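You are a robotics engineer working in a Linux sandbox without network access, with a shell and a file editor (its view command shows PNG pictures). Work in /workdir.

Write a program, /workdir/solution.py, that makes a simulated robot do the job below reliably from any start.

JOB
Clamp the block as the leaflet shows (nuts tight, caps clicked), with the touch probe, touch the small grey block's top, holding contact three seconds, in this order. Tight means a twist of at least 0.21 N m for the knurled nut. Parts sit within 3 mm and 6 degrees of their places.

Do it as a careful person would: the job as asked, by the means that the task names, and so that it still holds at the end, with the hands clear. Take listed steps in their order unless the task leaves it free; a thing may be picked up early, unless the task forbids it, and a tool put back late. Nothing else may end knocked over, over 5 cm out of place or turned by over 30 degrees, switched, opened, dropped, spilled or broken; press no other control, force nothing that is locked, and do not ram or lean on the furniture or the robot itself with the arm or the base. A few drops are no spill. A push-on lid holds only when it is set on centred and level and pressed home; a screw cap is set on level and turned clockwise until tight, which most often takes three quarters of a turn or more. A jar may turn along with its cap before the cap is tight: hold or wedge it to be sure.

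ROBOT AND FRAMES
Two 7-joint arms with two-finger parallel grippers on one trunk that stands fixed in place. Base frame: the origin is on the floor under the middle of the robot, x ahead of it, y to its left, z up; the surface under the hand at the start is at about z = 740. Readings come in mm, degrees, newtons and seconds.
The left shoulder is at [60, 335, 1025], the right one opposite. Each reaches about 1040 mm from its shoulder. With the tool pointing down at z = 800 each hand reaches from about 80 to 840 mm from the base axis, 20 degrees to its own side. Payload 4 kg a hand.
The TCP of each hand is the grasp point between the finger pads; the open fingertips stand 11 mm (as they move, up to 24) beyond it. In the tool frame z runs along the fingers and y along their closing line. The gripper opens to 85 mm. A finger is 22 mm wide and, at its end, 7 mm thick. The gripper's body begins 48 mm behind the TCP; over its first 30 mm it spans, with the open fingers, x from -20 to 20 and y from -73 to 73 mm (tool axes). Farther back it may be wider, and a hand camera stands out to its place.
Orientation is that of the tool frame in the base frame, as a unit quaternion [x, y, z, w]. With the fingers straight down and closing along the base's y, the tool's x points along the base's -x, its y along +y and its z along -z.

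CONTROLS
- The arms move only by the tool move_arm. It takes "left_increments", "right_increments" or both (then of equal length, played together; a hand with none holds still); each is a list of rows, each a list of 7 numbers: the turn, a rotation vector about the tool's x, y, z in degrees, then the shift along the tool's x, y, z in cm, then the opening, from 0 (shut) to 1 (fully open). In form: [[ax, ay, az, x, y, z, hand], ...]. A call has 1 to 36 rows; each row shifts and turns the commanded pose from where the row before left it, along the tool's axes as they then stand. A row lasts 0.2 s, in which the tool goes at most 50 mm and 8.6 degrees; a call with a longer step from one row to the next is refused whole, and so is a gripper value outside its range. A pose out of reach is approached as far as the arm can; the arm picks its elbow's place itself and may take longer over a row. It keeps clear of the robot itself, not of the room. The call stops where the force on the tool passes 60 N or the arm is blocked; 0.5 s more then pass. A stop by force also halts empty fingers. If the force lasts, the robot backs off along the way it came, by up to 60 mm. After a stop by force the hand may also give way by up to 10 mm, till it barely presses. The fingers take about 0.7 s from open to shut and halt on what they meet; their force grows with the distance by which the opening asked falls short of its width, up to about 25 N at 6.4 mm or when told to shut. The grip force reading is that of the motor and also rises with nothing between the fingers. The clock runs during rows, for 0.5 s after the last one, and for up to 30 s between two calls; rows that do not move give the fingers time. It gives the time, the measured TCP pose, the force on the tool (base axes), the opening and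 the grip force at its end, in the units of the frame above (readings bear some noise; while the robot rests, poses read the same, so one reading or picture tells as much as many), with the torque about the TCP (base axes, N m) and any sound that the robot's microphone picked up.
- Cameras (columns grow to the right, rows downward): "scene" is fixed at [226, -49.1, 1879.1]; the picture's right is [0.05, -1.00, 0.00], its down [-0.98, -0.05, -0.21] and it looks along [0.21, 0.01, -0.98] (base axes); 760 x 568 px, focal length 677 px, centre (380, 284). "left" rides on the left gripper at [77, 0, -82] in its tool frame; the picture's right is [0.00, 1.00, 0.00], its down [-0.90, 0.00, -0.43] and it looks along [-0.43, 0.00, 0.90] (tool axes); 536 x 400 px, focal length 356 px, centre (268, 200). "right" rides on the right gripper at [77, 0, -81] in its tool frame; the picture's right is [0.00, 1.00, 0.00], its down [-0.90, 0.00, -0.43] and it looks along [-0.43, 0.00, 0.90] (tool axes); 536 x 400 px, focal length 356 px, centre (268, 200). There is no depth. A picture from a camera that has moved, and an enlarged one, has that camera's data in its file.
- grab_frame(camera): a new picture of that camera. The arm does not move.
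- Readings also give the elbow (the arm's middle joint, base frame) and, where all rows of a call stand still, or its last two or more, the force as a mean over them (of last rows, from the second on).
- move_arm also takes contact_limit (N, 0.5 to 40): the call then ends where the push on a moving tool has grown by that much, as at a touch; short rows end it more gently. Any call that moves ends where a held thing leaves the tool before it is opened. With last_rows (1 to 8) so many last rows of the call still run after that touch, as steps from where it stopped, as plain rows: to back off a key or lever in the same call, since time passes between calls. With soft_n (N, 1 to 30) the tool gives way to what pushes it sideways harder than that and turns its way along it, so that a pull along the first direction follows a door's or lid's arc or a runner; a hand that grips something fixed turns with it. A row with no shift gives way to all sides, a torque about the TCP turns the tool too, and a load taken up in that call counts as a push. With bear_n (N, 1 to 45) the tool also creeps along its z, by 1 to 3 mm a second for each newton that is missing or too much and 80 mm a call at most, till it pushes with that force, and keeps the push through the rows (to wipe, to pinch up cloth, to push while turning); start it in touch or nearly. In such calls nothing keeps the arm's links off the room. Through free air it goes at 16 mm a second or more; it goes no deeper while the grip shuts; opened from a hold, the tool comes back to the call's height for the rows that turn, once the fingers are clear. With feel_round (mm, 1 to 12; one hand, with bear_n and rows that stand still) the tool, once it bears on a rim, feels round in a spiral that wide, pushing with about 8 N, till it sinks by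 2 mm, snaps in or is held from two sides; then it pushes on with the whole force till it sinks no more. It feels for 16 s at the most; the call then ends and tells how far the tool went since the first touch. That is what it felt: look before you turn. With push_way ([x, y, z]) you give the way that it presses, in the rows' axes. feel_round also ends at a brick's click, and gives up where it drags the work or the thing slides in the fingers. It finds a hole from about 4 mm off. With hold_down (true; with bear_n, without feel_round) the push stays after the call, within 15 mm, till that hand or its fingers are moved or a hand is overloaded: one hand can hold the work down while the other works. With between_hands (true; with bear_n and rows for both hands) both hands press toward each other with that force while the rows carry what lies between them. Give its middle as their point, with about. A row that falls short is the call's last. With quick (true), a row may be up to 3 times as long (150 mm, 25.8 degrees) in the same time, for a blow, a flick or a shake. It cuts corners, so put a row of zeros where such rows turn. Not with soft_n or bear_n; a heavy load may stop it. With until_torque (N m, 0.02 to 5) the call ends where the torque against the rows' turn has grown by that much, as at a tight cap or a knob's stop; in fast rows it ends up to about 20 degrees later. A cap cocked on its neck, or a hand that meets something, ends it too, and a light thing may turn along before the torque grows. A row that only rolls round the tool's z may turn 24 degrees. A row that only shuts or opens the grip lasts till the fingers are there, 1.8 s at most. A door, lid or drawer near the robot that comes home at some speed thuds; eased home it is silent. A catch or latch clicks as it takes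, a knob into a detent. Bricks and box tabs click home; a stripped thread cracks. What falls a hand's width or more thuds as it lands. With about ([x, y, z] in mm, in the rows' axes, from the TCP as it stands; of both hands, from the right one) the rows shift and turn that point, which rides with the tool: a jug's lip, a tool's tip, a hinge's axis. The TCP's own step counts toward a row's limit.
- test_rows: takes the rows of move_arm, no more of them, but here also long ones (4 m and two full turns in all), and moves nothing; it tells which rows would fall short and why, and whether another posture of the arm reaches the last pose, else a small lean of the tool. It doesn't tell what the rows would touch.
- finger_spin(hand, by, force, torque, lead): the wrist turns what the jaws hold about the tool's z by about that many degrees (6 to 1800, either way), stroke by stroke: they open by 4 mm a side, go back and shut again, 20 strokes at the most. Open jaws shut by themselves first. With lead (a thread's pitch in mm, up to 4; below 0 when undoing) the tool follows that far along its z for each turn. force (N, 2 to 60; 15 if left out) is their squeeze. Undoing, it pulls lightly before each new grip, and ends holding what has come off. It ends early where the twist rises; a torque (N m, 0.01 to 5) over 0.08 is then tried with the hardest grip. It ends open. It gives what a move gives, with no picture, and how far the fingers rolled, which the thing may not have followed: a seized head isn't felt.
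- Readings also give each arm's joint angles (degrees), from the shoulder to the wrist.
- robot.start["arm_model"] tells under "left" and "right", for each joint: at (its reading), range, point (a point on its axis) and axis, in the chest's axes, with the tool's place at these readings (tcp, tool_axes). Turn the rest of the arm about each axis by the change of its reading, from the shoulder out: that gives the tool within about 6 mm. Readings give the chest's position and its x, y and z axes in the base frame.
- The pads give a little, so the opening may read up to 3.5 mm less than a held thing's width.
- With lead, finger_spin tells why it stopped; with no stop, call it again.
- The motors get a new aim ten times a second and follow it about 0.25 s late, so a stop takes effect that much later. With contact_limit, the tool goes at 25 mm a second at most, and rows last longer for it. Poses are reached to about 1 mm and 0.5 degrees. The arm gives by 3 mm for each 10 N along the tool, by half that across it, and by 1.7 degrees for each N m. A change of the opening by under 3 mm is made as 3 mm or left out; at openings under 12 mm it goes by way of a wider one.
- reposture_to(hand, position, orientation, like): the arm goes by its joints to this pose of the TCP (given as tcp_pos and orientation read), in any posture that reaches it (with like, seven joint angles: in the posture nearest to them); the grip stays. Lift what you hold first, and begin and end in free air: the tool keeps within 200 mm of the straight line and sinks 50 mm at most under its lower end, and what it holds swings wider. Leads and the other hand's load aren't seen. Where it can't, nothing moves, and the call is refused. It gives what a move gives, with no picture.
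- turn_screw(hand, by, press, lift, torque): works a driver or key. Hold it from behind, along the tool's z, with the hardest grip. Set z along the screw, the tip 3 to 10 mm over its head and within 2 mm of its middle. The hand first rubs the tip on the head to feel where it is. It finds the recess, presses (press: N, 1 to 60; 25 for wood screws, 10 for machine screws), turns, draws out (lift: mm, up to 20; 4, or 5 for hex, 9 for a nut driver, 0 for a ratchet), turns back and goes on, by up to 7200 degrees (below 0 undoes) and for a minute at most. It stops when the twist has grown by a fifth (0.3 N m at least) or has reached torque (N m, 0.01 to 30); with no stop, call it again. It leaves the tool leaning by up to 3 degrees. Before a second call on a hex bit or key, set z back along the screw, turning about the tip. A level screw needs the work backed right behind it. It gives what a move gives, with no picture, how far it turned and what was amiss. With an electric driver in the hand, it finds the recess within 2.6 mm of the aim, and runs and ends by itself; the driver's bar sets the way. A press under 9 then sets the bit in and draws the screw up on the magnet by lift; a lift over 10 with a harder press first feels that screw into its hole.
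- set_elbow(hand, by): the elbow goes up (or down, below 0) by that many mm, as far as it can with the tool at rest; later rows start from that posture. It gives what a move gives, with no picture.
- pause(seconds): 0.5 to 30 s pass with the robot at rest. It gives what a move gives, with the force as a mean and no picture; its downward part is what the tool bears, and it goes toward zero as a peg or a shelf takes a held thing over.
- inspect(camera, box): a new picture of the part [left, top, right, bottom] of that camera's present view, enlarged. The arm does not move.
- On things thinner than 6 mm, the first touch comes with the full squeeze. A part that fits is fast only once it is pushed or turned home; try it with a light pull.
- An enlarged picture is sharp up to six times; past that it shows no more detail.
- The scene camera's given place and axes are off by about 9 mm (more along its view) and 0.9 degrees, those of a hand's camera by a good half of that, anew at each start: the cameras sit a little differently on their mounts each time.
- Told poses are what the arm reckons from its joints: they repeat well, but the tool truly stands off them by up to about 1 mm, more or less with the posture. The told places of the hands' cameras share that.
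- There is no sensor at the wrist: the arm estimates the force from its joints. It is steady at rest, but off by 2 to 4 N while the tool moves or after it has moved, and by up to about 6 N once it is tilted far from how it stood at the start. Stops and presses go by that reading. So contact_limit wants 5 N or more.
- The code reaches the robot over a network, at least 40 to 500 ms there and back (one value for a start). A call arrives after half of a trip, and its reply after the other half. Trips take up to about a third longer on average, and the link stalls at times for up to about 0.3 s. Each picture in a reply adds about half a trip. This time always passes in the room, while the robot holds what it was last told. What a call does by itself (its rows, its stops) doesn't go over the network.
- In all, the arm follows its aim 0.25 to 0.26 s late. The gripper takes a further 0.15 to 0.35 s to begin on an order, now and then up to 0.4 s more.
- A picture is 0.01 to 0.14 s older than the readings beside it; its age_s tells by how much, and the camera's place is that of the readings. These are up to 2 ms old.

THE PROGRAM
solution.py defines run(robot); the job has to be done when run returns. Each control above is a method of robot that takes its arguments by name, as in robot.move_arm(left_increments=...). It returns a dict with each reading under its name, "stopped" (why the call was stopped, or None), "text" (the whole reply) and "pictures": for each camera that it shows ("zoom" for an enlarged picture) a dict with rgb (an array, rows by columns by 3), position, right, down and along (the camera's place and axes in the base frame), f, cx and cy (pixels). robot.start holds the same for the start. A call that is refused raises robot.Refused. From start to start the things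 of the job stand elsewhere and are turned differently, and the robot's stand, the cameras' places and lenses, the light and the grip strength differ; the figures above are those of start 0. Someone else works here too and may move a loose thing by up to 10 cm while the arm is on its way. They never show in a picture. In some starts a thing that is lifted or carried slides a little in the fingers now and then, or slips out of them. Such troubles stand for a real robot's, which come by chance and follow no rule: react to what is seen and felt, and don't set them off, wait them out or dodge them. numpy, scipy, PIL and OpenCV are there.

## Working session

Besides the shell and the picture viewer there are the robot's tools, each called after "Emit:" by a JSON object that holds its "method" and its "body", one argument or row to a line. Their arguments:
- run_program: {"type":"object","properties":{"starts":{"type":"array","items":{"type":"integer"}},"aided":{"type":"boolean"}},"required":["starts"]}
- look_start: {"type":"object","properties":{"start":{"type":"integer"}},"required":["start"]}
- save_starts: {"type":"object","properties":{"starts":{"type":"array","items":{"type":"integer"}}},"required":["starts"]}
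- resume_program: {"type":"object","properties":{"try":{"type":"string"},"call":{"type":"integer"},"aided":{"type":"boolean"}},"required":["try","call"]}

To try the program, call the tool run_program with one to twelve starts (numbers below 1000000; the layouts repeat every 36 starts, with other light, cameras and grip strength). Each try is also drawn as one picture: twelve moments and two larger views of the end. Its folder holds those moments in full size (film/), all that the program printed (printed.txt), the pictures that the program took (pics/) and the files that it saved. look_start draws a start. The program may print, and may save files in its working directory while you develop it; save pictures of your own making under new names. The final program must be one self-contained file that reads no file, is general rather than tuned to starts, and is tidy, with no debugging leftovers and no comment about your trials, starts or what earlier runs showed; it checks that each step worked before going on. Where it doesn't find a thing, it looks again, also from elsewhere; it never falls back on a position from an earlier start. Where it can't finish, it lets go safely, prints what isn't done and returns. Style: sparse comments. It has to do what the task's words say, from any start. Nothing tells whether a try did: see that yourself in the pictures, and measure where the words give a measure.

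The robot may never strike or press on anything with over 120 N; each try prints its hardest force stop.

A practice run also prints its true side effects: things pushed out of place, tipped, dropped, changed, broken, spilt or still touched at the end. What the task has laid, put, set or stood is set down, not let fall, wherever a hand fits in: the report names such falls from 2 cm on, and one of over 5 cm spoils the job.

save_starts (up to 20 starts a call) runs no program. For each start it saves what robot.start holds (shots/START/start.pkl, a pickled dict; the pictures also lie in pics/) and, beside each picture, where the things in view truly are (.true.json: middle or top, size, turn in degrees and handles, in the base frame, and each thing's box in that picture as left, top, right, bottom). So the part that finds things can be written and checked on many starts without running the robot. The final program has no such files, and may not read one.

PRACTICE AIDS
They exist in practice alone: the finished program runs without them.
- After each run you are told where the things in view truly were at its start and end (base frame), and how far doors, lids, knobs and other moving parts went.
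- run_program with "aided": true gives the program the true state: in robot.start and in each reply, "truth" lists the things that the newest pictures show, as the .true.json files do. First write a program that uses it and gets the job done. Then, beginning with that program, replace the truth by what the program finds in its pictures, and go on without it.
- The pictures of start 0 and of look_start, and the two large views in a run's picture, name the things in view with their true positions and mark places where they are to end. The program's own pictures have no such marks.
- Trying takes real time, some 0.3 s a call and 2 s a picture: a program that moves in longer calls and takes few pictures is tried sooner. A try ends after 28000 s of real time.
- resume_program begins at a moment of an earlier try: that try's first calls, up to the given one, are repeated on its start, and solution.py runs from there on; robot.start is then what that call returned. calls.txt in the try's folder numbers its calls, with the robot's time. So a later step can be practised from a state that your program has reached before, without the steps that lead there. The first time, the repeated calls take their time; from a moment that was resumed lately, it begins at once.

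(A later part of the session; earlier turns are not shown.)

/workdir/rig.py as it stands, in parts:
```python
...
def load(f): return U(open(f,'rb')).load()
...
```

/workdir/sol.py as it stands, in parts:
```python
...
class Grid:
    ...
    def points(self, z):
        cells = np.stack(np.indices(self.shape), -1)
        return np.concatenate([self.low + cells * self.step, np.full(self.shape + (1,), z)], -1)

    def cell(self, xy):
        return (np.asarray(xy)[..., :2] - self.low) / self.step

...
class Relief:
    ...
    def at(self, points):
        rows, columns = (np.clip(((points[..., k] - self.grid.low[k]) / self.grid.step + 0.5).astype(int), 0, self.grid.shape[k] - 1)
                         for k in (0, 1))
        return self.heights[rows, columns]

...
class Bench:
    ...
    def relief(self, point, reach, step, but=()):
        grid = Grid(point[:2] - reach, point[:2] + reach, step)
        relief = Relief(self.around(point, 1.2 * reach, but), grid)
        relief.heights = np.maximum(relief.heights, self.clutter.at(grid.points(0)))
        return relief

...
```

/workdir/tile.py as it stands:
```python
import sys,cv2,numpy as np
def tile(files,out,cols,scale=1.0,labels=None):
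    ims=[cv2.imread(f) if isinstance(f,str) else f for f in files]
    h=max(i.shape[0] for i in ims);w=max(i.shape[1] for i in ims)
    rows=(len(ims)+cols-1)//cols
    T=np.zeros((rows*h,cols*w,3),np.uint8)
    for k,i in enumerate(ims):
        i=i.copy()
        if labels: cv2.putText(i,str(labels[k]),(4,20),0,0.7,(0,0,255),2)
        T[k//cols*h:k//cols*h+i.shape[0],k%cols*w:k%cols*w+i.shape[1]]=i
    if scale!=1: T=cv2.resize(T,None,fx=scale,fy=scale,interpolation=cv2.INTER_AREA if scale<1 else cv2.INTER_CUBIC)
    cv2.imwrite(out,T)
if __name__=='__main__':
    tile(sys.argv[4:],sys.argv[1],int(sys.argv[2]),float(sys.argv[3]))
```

```bash
cd /workdir && pkill -f 'v/mem.txt' ; pkill -f 'sleep 20'; ./lg 017_start40 260 | tail -32 | head -22; ./lg 017_start40 1500 | grep -E 'survey|search' | head
```

```text
583 1460 sight <cap [363.8, 69.5, 748.0] t0 h-46 m0.62> [-0.5 0.19 -0. ] [n067]
585 1464 down None [0.14 0.17 0.4 ] [0.4 1.6 0.6] 
586 1465 shut 15.5 16 [0.14 0.07 0.4 ] [0. 0.5 0.5] 
591 1471 load 0.64 0.65 [-0.03 0.08 0.08] [-0. -0.16 0. ] 15.5 [n068]
592 1471 built [(' pin', 0.54), (' pin', 0.63), (' pin', 0.66), (' pin', 0.23), ('bush', 0.15), ('bush', -0.03), ('late', 0.43), ('lock', 0.33), ('post', 0.18), ('post', 0.0), ('lamp', 0.61), ('lamp', 0.31), ('sher', 0.11), ('sher', -0.12), (' nut', 0.61), (' 
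592 1471 plate error [0.16 -0.17 0.11] 
594 1476 feed None [-0.28 -0.29 6.52] [-1.5 0.6 0.4] 
595 1476 feed None [0.02 -0.19 3.12] [-0.7 1.5 1.2] 
596 1478 feed None [0.02 -0.29 1.42] [-1.6 1. 6.1] 
597 1480 >> heard: snap 
597 1480 press [544.03 198.33 833.48] [-3.1 2. 10.9] 
601 1485 confirm <cap [544.2, 198.3, 815.2] t0 h-22 m0.44> [-0.16 -0.24 1. ] True [n069]
601 1485 == checkpoint 601 
603 1492 off track left (np.float64(6.5932929020044), np.float64(0.47994725747700717)) ["left joints allow a turn about the tool's z of: [210.0, -190.0]", 'chest position: [0.0, 0.0, 1024.6]', 'chest axes: [[1.0, -0.0001, 0.0], [0.0001, 1.0, 0.0], [0.0, 0.0, 1
609 1500 examine [639.66 295.14 748.06] <cap [640.4, 295.2, 748.1] t0 h-43 m0.70> [35, 36, 36] [n070]
609 1500 MISHAP spatter cap: no grip fits 
615 1514 examine [640.42 295.15 748.06] <cap [640.4, 295.2, 748.1] t0 h56 m0.69> [35, 35, 36] [n071]
615 1514 MISHAP spatter cap: no grip fits 
621 1526 examine [640.43 295.16 748.06] <cap [640.3, 295.1, 748.1] t0 h-4 m0.69> [36, 35, 35] [n072]
621 1526 MISHAP spatter cap: no grip fits 
627 1537 examine [640.28 295.13 748.06] <cap [640.3, 295.2, 748.1] t0 h105 m0.69> [35, 35, 36] [n073]
627 1537 MISHAP spatter cap: no grip fits 
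49 81 survey [<plate [508.9, -92.4, 755.1] t0 h89 m0.67>, <probe [410.0, 6.5, 753.6] t88 h64 m0.51>, <clamp [308.2, 36.6, 746.0] t0 h-52 m0.81>, <washer [563.3, 345.6, 767.1] t0 h-19 m0.87>, <washer [563.5, 299.8, 767.1] t0 h78 m0.73>, <post [404.9, 110.1, 753.3] t0 h-68 m0.72>, <post [587.1, -25.9, 757.4] t0 h124 m0.78>, <cap [639.7, 295.1, 748.1] t0 h-25 m0.66>, <bush [422.7, 415.8, 745.8] t0 h-56 m0.80>, <bush [511.3, 212.2, 763.8] t0 h-96 m0.75>, <pin [597.4, 467.8, 760.5] t0 h-45 m0.60>, <pin [423.5, 288.2, 760.5] t0 h-49 m0.63>, <nut [607.2, 412.3, 766.1] t0 h148 m0.71>, <pin [375.1, 359.2, 760.5] t0 h-16 m0.59>, <nut [533.3, 402.8, 766.1] t0 h-158 m0.67>] [<rack [542.0, 368.6, 749.0] t0 h0 m0.67>, <rack [526.6, -89.3, 746.0] t0 h0 m0.46>, <holder [499.6, -191.6, 767.0] t0 h-111 m0.58>, <can [532.1, 521.4, 788.0] t0 h-170 m0.32>] 
184 422 search [<plate [508.9, -92.4, 755.1] t0 h89 m0.84>, <probe [410.0, 6.5, 753.6] t88 h64 m0.52>, <clamp [308.2, 36.6, 746.0] t0 h-52 m0.76>, <washer [563.3, 345.6, 767.1] t0 h-19 m0.85>, <washer [563.5, 299.8, 767.1] t0 h78 m0.75>, <post [404.9, 110.1, 753.3] t0 h-68 m0.64>, <post [587.1, -25.9, 757.4] t0 h124 m0.73>, <cap [639.7, 295.1, 748.1] t0 h-25 m0.59>, <bush [422.7, 415.8, 745.8] t0 h-56 m0.74>, <bush [511.3, 212.2, 763.8] t0 h-96 m0.68>, <nut [607.2, 412.3, 766.1] t0 h148 m0.70>, <pin [375.1, 359.2, 760.5] t0 h-16 m0.53>, <nut [533.3, 402.8, 766.1] t0 h-158 m0.67>, <block [650.9, -141.9, 782.7] t0 h16 m0.30>, <cap [374.0, 160.9, 748.1] t0 h9 m0.63>, <pin [422.5, 266.9, 747.7] t89 h-87 m0.60>, <pin [384.3, 177.0, 748.2] t90 h146 m0.62>] {'strap clamp': 1} 
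470 894 search [<probe [410.0, 6.5, 753.6] t88 h64 m0.51>, <washer [563.3, 345.6, 767.1] t0 h-19 m0.76>, <washer [563.5, 299.8, 767.1] t0 h78 m0.78>, <cap [639.7, 295.1, 748.1] t0 h-25 m0.61>, <nut [607.2, 412.3, 766.1] t0 h148 m0.71>, <nut [533.3, 402.8, 766.1] t0 h-158 m0.69>, <cap [364.3, 69.3, 748.0] t0 h31 m0.50>, <clamp [642.5, -148.1, 746.0] t0 h85 m0.83>] {} 
```

View /workdir/runs/017_start40/film.png

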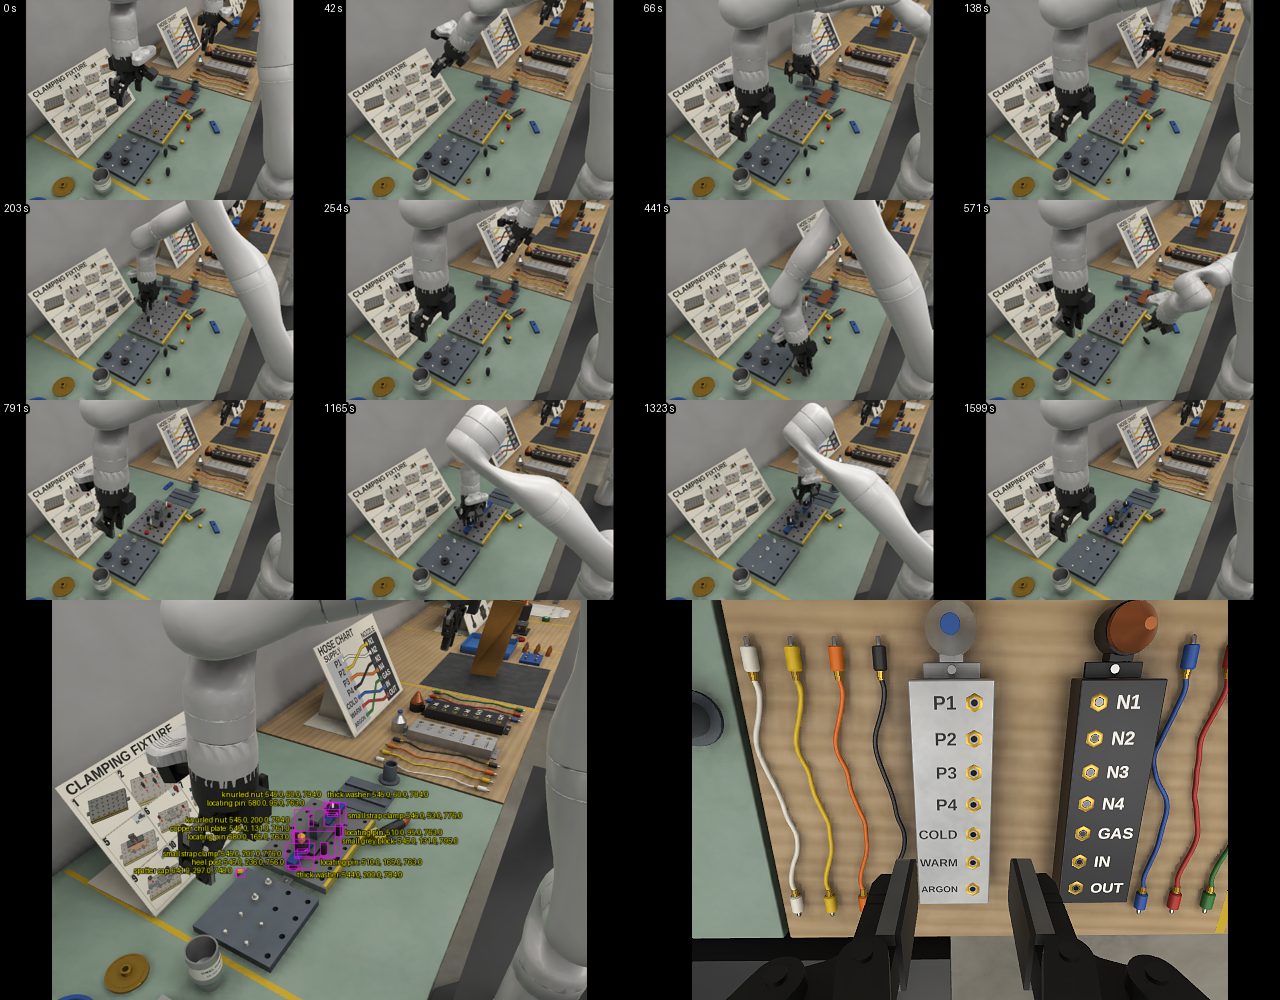

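```bash
cd /workdir && cat > t28.py <<'EOF'
from rig import *
run,n,name=sys.argv[1:4]
job,_=load(f'runs/{run}/c{n}.pkl'); B=job.bench
p=[p for p in B.parts if name in p.shape.name][-1]; print(p,B.parts)
r=B.relief(p.middle,130,1.0,[p]); c=B.clutter.at(r.grid.points(0))
im=cv2.applyColorMap(np.clip((r.heights-740)*5,0,255).astype(np.uint8),cv2.COLORMAP_VIRIDIS); im[c>741,2]=255
cv2.polylines(im,[cv2.convexHull(np.round(r.grid.cell(p.corners)[:,::-1]).astype(np.int32))],True,(255,255,255))
im=cv2.resize(im[::-1,::-1],None,fx=2,fy=2,interpolation=cv2.INTER_NEAREST); cv2.imwrite('v/b.png',im)
print('clutter heights',np.unique(c-740))
EOF
python3 t28.py 017_start40 601 cap; python3 - <<'EOF'
import cv2,numpy as np
a=cv2.imread('/workdir/runs/017_start40/n/070.jpg'); b=cv2.imread('/workdir/v/b.png')
H=max(a.shape[0],b.shape[0]); pad=lambda i:np.pad(i,((0,H-i.shape[0]),(0,0),(0,0)))
cv2.imwrite('/workdir/v/a.png',np.hstack([pad(a[:,:900]),pad(b)]))
EOF
```

```text
<cap [639.7, 295.1, 748.1] t0 h-25 m0.61> [<probe [410.0, 6.5, 753.6] t88 h64 m0.51>, <cap [639.7, 295.1, 748.1] t0 h-25 m0.61>]
clutter heights [0.]
```

View /workdir/v/a.png

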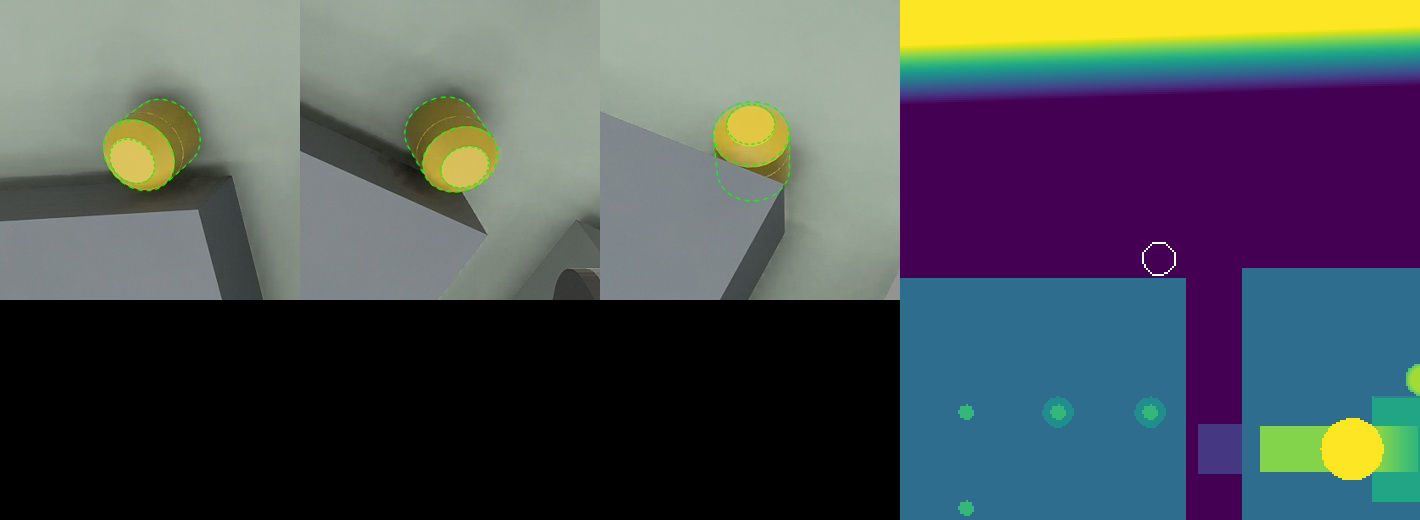

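```bash
cd /workdir && ./lg 017_start55 260 | tail -22 | head -5; ls runs/017_start55/*.pkl | tail -30 | tr '\n' ' '; python3 t28.py 017_start55 $(ls runs/017_start55/c*.pkl | sed -E 's/.*\/c([0-9]+).pkl/\1/' | sort -n | tail -1) nut; python3 - <<'EOF'
import cv2,numpy as np,glob
a=cv2.imread(sorted(glob.glob('/workdir/runs/017_start55/n/*.jpg'))[-1]); b=cv2.imread('/workdir/v/b.png')
H=max(a.shape[0],b.shape[0]); pad=lambda i:np.pad(i,((0,H-i.shape[0]),(0,0),(0,0)))
cv2.imwrite('/workdir/v/a.png',np.hstack([pad(a[:,:900]),pad(b)])[:520])
EOF
```

```text
442 838 spin [-1.51 1.2 -0.93] 44.0 [0.1 -1.1 -0.7] [0.27 0.29 -0.11] None ['chest position: [-0.0, 0.1, 1024.8]', 'chest axes: [[1.0, 0.0, 0.0], [0.0, 1.0, 0.0], [0.0, 0.0, 1.0]]', 'fingers rolled: 720.0', 'strokes: 5'] 
444 906 spin [-1.21 0.9 -0.33] 44.4 [-0.9 -2.1 1.7] [0.59 -0.07 -0.13] the twist at the wrist rose to the torque asked for ['chest axes: [[1.0, 0.0, 0.0], [0.0, 1.0, 0.0], [0.0, 0.0, 1.0]]', 'fingers rolled: 560.0', 'strokes: 6', 'stopped: the twist at the wri
449 910 confirm <nut [594.6, 51.3, 793.8] t0 h169 m0.66> [-0.14 0.05 0.01] True [n059]
449 910 == checkpoint 449 
455 923 examine [618.13 316.86 754.24] <nut [618.0, 317.1, 754.1] t89 h103 m0.52> [35, 35, 36] [n060]
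runs/017_start55/c100.pkl runs/017_start55/c120.pkl runs/017_start55/c154.pkl runs/017_start55/c174.pkl runs/017_start55/c194.pkl runs/017_start55/c215.pkl runs/017_start55/c235.pkl runs/017_start55/c255.pkl runs/017_start55/c277.pkl runs/017_start55/c318.pkl runs/017_start55/c344.pkl runs/017_start55/c384.pkl runs/017_start55/c405.pkl runs/017_start55/c425.pkl runs/017_start55/c449.pkl runs/017_start55/c80.pkl <nut [618.1, 316.9, 754.2] t89 h103 m0.53> [<probe [610.3, -358.6, 753.5] t90 h57 m0.54>, <cap [627.7, 115.2, 747.9] t91 h83 m0.67>, <cap [595.1, 316.7, 748.1] t0 h-124 m0.45>, <nut [618.1, 316.9, 754.2] t89 h103 m0.53>]
clutter heights [  0.  12.  21.  30.  39.  48.  57.  66.  75.  84.  93. 102. 111.]
```

View /workdir/v/a.png

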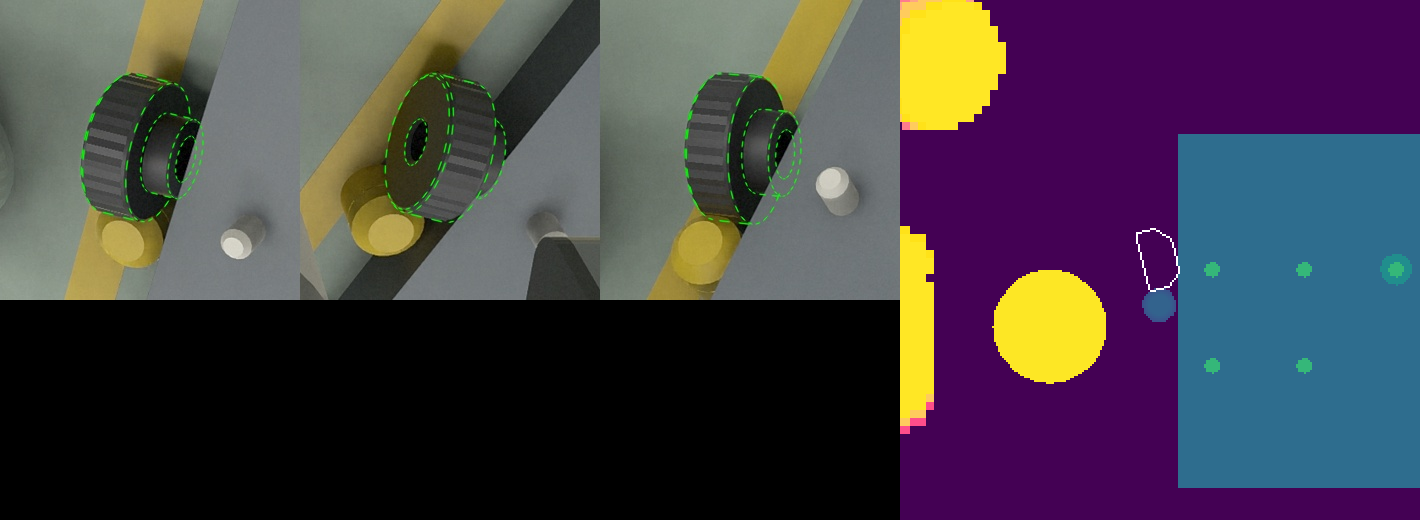

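```bash
cd /workdir && ./lg 017_start42 330 | sed -n '/^1[5-9][0-9] /,$p' | grep -v -E 'built|plate error|feed' | head -75 | cut -c1-300
```

```text
152 279 load 0.54 0.56 [0.67 -0.07 0.42] [0.02 -0.43 -0. ] 15.6 [n016]
162 291 confirm <pin [510.9, 114.3, 763.6] t0 h12 m0.71> [-0.22 -0.14 0.11] True [n017]
162 291 == checkpoint 162 
162 291 hop 47.7 left grip 90 c5.2 <pin [406.0, 206.2, 747.6] t89 h154 m0.61> (c9.1 yaw-25 tilt15 open21 rise0.2) -> <pin [371.1, -135.3, 748.0] t90 h90 m1.00> (c0.8 yaw-90 tilt0 open27 rise0.0) 
164 298 sight <pin [406.0, 206.5, 747.6] t89 h153 m0.61> [-0. 0.3 -0. ] [n018]
166 302 down None [-0.2 -0.36 0.1 ] [0.6 1.3 -0.5] 
167 303 shut 16.0 16 [0.1 -0.06 -0.1 ] [0.6 0.9 -0.4] 
171 309 load 0.51 0.52 [-0.3 -0.32 0.11] [-0. 0.13 -0.03] 16.0 [n019]
173 313 set down None [-0.43 -0.16 -0.1 ] [0.1 0. 0.4] 
182 324 examine [371.08 -135.28 748. ] <pin [373.2, -135.5, 748.2] t90 h89 m0.58> [35, 37, 37] [n020]
182 324 hop 24.6 right grip 59 c2.2 <pin [373.2, -135.5, 748.2] t90 h89 m0.58> (c2.9 yaw89 tilt30 open27 rise0.5) -> <pin [511.1, 44.5, 763.5] t0 h0 m1.00> (c7.5 yaw-30 tilt59 open27 rise0.0) 
185 336 sight <pin [373.5, -135.1, 748.2] t90 h89 m0.58> [0.31 0.47 -0. ] [n021]
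187 340 down None [0.29 0.11 0.4 ] [-0.8 1.2 1. ] 
188 342 shut 0.0 16 [0.29 0.61 0.8 ] [-0.3 1. 3.4] 
196 352 examine [373.18 -135.55 748.21] <nut [374.6, -144.1, 743.4] t77 h-171 m0.08> [35, 35, 35] [n022]
196 352 MISHAP locating pin: the fingers did not close on it 
241 420 leads [] [(0.68, 'g pin', [372.0, -144.0, 747.0]), (0.6, 'g pin', [567.0, 252.0, 747.0]), (0.59, 'g pin', [567.0, 291.0, 754.0]), (0.46, 'g pin', [543.0, -78.0, 747.0]), (0.44, 'g pin', [561.0, -108.0, 754.0]), (0.43, 'g pin', [552.0, -123.0, 789.0])] [n023]
247 460 examine [372.08 -143.56 747. ] <pin [372.2, -149.8, 748.0] t90 h95 m0.60> [36, 37, 37] [n024]
247 460 search [<plate [525.4, -138.8, 755.0] t0 h87 m0.86>, <probe [385.6, 126.8, 752.6] t90 h86 m0.66>, <clamp [359.7, -36.3, 746.0] t0 h-151 m0.79>, <clamp [668.8, -279.6, 746.0] t0 h-144 m0.78>, <washer [565.2, 296.6, 767.1] t0 h-76 m0.87>, <washer [565.3, 250.4, 767.1] t0 h-94 m0.80>, <post [32
247 460 hop 24.6 right grip 59 c2.2 <pin [372.2, -149.8, 748.0] t90 h95 m0.60> (c2.9 yaw95 tilt30 open27 rise0.5) -> <pin [511.1, 44.5, 763.5] t0 h0 m1.00> (c7.5 yaw-30 tilt59 open27 rise0.0) 
250 478 sight <pin [372.5, -149.9, 748.0] t90 h95 m0.59> [0.35 -0.13 -0. ] [n025]
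252 482 down None [0.24 -0.76 -0.75] [-1.5 1.1 0.5] 
253 483 shut 15.2 16 [0.24 -0.76 0.15] [-1.6 1.2 0.7] 
258 493 load -0.03 0.24 [-19.88 -0.03 11.93] [0. -1.44 0.01] 15.2 [n026]
264 500 load -0.03 0.22 [-19.84 -0.21 12.03] [0.01 -0.9 0.01] 15.2 [n027]
269 510 MISHAP locating pin: slipped out of the hand 
316 574 leads [] [(0.97, 'g pin', [553.0, 20.0, 766.0]), (0.68, 'g pin', [564.0, 18.0, 761.0]), (0.63, 'g pin', [567.0, 291.0, 754.0]), (0.6, 'g pin', [567.0, 249.0, 747.0]), (0.51, 'g pin', [540.0, -78.0, 747.0]), (0.51, 'g pin', [510.0, -78.0, 747.0])] [n028]
322 616 examine [553.17 20.45 766.06] <pin [553.1, 20.5, 766.2] t90 h-7 m0.59> [36, 37, 36] [n029]
322 616 search [<plate [525.4, -138.8, 755.0] t0 h87 m0.88>, <probe [385.6, 126.8, 752.6] t90 h86 m0.61>, <clamp [359.7, -36.3, 746.0] t0 h-151 m0.78>, <clamp [668.8, -279.6, 746.0] t0 h-144 m0.76>, <washer [565.2, 296.6, 767.1] t0 h-76 m0.78>, <washer [565.3, 250.4, 767.1] t0 h-94 m0.81>, <post [32
322 616 hop 21.8 right grip 90 c11.0 <pin [553.1, 20.5, 766.2] t90 h-7 m0.59> (c0.0 yaw29 tilt0 open44 rise0.0) -> <pin [371.1, -135.3, 748.0] t90 h-7 m1.00> (c0.8 yaw29 tilt0 open44 rise0.0) 
325 631 sight <pin [553.3, 20.4, 766.2] t90 h-7 m0.57> [0.2 -0.05 -0. ] [n030]
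327 634 down None [0.54 0.48 0.47] [-0.6 1.7 1.2] 
328 635 shut 16.8 33 [1.84 2.38 1.17] [3.2 2.2 0.9] 
332 640 load -0.1 -0.05 [0.17 -0.09 4.75] [0. 0.01 -0.01] 15.6 [n031]
334 647 set down None [-0.04 0.06 2. ] [-1.5 0. 5.5] 
343 661 examine [371.08 -135.28 748.04] <pin [373.0, -133.9, 747.4] t89 h29 m0.65> [35, 35, 35] [n032]
343 661 hop 35.1 right grip 90 c1.3 <pin [373.0, -133.9, 747.4] t89 h29 m0.65> (c0.6 yaw29 tilt0 open27 rise0.0) -> <pin [371.1, -135.3, 748.0] t90 h45 m1.00> (c0.6 yaw45 tilt0 open27 rise0.0) 
345 669 sight <pin [372.8, -133.9, 747.4] t89 h29 m0.63> [-0.19 -0.03 -0. ] [n033]
347 672 down None [0.48 0.43 0.13] [0.1 0.4 1.3] 
348 674 shut 0.0 16 [0.68 0.43 0.33] [0.4 0.6 1. ] 
356 686 examine [372.98 -133.9 747.41] <pin [373.3, -135.9, 743.7] t24 h44 m-0.72> [35, 34, 35] [n034]
356 686 MISHAP locating pin: the fingers did not close on it 
401 751 leads [] [(0.68, 'g pin', [423.0, -69.0, 747.0]), (0.63, 'g pin', [567.0, 291.0, 754.0]), (0.61, 'g pin', [567.0, 252.0, 747.0]), (0.49, 'g pin', [543.0, -78.0, 747.0]), (0.49, 'g pin', [546.0, -120.0, 789.0]), (0.47, 'g pin', [561.0, -108.0, 754.0])] [n035]
407 790 examine [423.08 -68.56 747. ] <pin [422.6, -77.2, 749.6] t98 h89 m0.31> [36, 37, 37] [n036]
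413 804 examine [567.08 291.44 754. ] <nut [564.6, 295.9, 759.3] t180 h34 m0.13> [37, 36, 36] [n037]
419 815 examine [567.08 252.44 747. ] <nut [567.4, 249.7, 757.1] t28 h-112 m0.09> [36, 37, 37] [n038]
426 834 examine [543.08 -77.56 747. ] <nut [541.0, -80.1, 738.4] t55 h-94 m0.13> [35, 37, 35] [n039]
426 834 search [<plate [525.4, -138.8, 755.0] t0 h87 m0.85>, <probe [385.6, 126.8, 752.6] t90 h86 m0.64>, <clamp [359.7, -36.3, 746.0] t0 h-151 m0.80>, <clamp [668.8, -279.6, 746.0] t0 h-144 m0.77>, <washer [565.2, 296.6, 767.1] t0 h-76 m0.76>, <washer [565.3, 250.4, 767.1] t0 h-94 m0.70>, <post [32
471 900 leads [] [(0.69, 'g pin', [423.0, -69.0, 747.0]), (0.62, 'g pin', [567.0, 252.0, 747.0]), (0.62, 'g pin', [564.0, 297.0, 747.0]), (0.49, 'g pin', [546.0, -78.0, 747.0]), (0.47, 'g pin', [561.0, -108.0, 754.0]), (0.46, 'g pin', [555.0, -123.0, 789.0])] [n040]
478 944 examine [561.08 -107.56 754. ] <nut [566.7, -133.0, 754.8] t60 h89 m0.10> [36, 36, 35] [n041]
484 954 examine [555.08 -122.56 789. ] <nut [565.3, -145.7, 751.4] t56 h-89 m0.04> [35, 35, 34] [n042]
490 967 examine [558.08 -167.56 754. ] <pin [559.6, -134.0, 754.9] t83 h85 m0.11> [35, 35, 35] [n043]
496 978 examine [561.08 -146.56 754. ] <nut [560.6, -139.3, 747.8] t91 h-178 m0.05> [36, 35, 35] [n044]
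496 978 search [<plate [525.4, -138.8, 755.0] t0 h87 m0.86>, <probe [385.6, 126.8, 752.6] t90 h86 m0.66>, <clamp [359.7, -36.3, 746.0] t0 h-151 m0.78>, <clamp [668.8, -279.6, 746.0] t0 h-144 m0.76>, <washer [565.2, 296.6, 767.1] t0 h-76 m0.86>, <washer [565.3, 250.4, 767.1] t0 h-94 m0.76>, <post [32
496 978 MISHAP locating pin: not found 
541 1045 leads [] [(0.67, 'g pin', [423.0, -69.0, 747.0]), (0.62, 'g pin', [567.0, 297.0, 747.0]), (0.59, 'g pin', [567.0, 249.0, 747.0]), (0.52, 'g pin', [546.0, -78.0, 747.0]), (0.49, 'g pin', [525.0, -78.0, 747.0]), (0.47, 'g pin', [561.0, -108.0, 754.0])] [n045]
547 1084 examine [525.08 -77.56 747. ] <nut [561.7, -108.9, 744.8] t97 h-178 m0.24> [36, 36, 37] [n046]
553 1098 examine [495.08 -131.56 789. ] <nut [491.4, -140.9, 745.3] t59 h162 m0.00> [36, 36, 37] [n047]
559 1111 examine [555.08 -134.56 782. ] <pin [559.1, -131.9, 749.6] t57 h-89 m0.04> [36, 35, 35] [n048]
566 1126 examine [579.08 -311.56 754. ] <pin [542.3, -330.6, 784.5] t28 h-64 m-0.40> [36, 35, 35] [n049]
566 1126 search [<plate [525.4, -138.8, 755.0] t0 h87 m0.85>, <probe [385.6, 126.8, 752.6] t90 h86 m0.61>, <clamp [359.7, -36.3, 746.0] t0 h-151 m0.78>, <clamp [668.8, -279.6, 746.0] t0 h-144 m0.77>, <washer [565.2, 296.6, 767.1] t0 h-76 m0.75>, <washer [565.3, 250.4, 767.1] t0 h-94 m0.80>, <post [3
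566 1126 MISHAP locating pin: not found 
611 1193 leads [] [(0.69, 'g pin', [423.0, -69.0, 747.0]), (0.58, 'g pin', [567.0, 252.0, 747.0]), (0.53, 'g pin', [567.0, 291.0, 754.0]), (0.48, 'g pin', [561.0, -108.0, 754.0]), (0.47, 'g pin', [558.0, -147.0, 754.0]), (0.47, 'g pin', [546.0, -78.0, 747.0])] [n050]
617 1236 examine [588.08 -113.56 747. ] <nut [603.1, -73.0, 802.6] t56 h-89 m0.17> [36, 35, 37] [n051]
623 1251 examine [585.08 -152.56 747. ] <nut [583.9, -155.1, 738.4] t69 h88 m0.14> [36, 34, 37] [n052]
630 1272 examine [507.08 -200.56 747. ] <pin [510.0, -194.6, 741.2] t80 h-2 m0.32> [36, 35, 35] [n053]
636 1281 examine [489.08 -110.56 754. ] <nut [488.4, -111.1, 742.8] t54 h-90 m0.06> [35, 35, 35] [n054]
636 1281 search [<plate [525.4, -138.8, 755.0] t0 h87 m0.85>, <probe [385.6, 126.8, 752.6] t90 h86 m0.68>, <clamp [359.7, -36.3, 746.0] t0 h-151 m0.79>, <clamp [668.8, -279.6, 746.0] t0 h-144 m0.75>, <washer [565.2, 296.6, 767.1] t0 h-76 m0.78>, <washer [565.3, 250.4, 767.1] t0 h-94 m0.71>, <post [3
636 1281 MISHAP locating pin: not found 
681 1346 leads [] [(0.68, 'g pin', [423.0, -69.0, 747.0]), (0.63, 'g pin', [567.0, 291.0, 754.0]), (0.59, 'g pin', [567.0, 243.0, 754.0]), (0.58, 'g pin', [543.0, -78.0, 747.0]), (0.48, 'g pin', [516.0, -78.0, 747.0]), (0.47, 'g pin', [561.0, -108.0, 754.0])] [n055]
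688 1391 examine [687.08 -278.56 761. ] <pin [682.0, -285.2, 737.8] t98 h168 m0.00> [35, 36, 35] [n056]
694 1404 examine [552.08 -188.56 747. ] <nut [557.4, -175.3, 743.3] t88 h178 m0.09> [35, 35, 35] [n057]
701 1422 examine [570.08 270.44 789. ] <nut [564.7, 295.5, 754.2] t25 h-50 m0.22> [35, 34, 36] [n058]
708 1439 examine [489.08 -146.56 754. ] <nut [485.0, -132.6, 752.2] t54 h90 m0.06> [36, 37, 35] [n059]
708 1439 search [<plate [525.4, -138.8, 755.0] t0 h87 m0.87>, <probe [385.6, 126.8, 752.6] t90 h86 m0.63>, <clamp [359.7, -36.3, 746.0] t0 h-151 m0.78>, <clamp [668.8, -279.6, 746.0] t0 h-144 m0.77>, <washer [565.2, 296.6, 767.1] t0 h-76 m0.78>, <washer [565.3, 250.4, 767.1] t0 h-94 m0.80>, <post [3
```

```bash
cd /workdir && cat > mk.py <<'EOF'
import sys,cv2,numpy as np
run=sys.argv[1]; ims=[]
for n in sys.argv[2:]:
    n,_,k=n.partition(':'); a=cv2.imread(f'/workdir/runs/{run}/n/{int(n):03d}.jpg')
    for j in (map(int,k) if k else range(3)):
        t=a[:300,300*j:300*j+300]
        if t.size and t.max()>10:
            t=t.copy(); cv2.putText(t,n,(4,16),0,.6,(0,0,255),2); ims.append(np.pad(t,((0,300-t.shape[0]),(0,300-t.shape[1]),(0,0))))
while len(ims)%4 and len(ims)>4: ims.append(ims[0]*0)
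cv2.imwrite('/workdir/v/a.png',np.vstack([np.hstack(ims[i:i+4]) for i in range(0,len(ims),4)]))
EOF
python3 mk.py 017_start42 20:0 21 22:01 25 26 27 31 33 34:0 36:01
```

```text
(no output)
```

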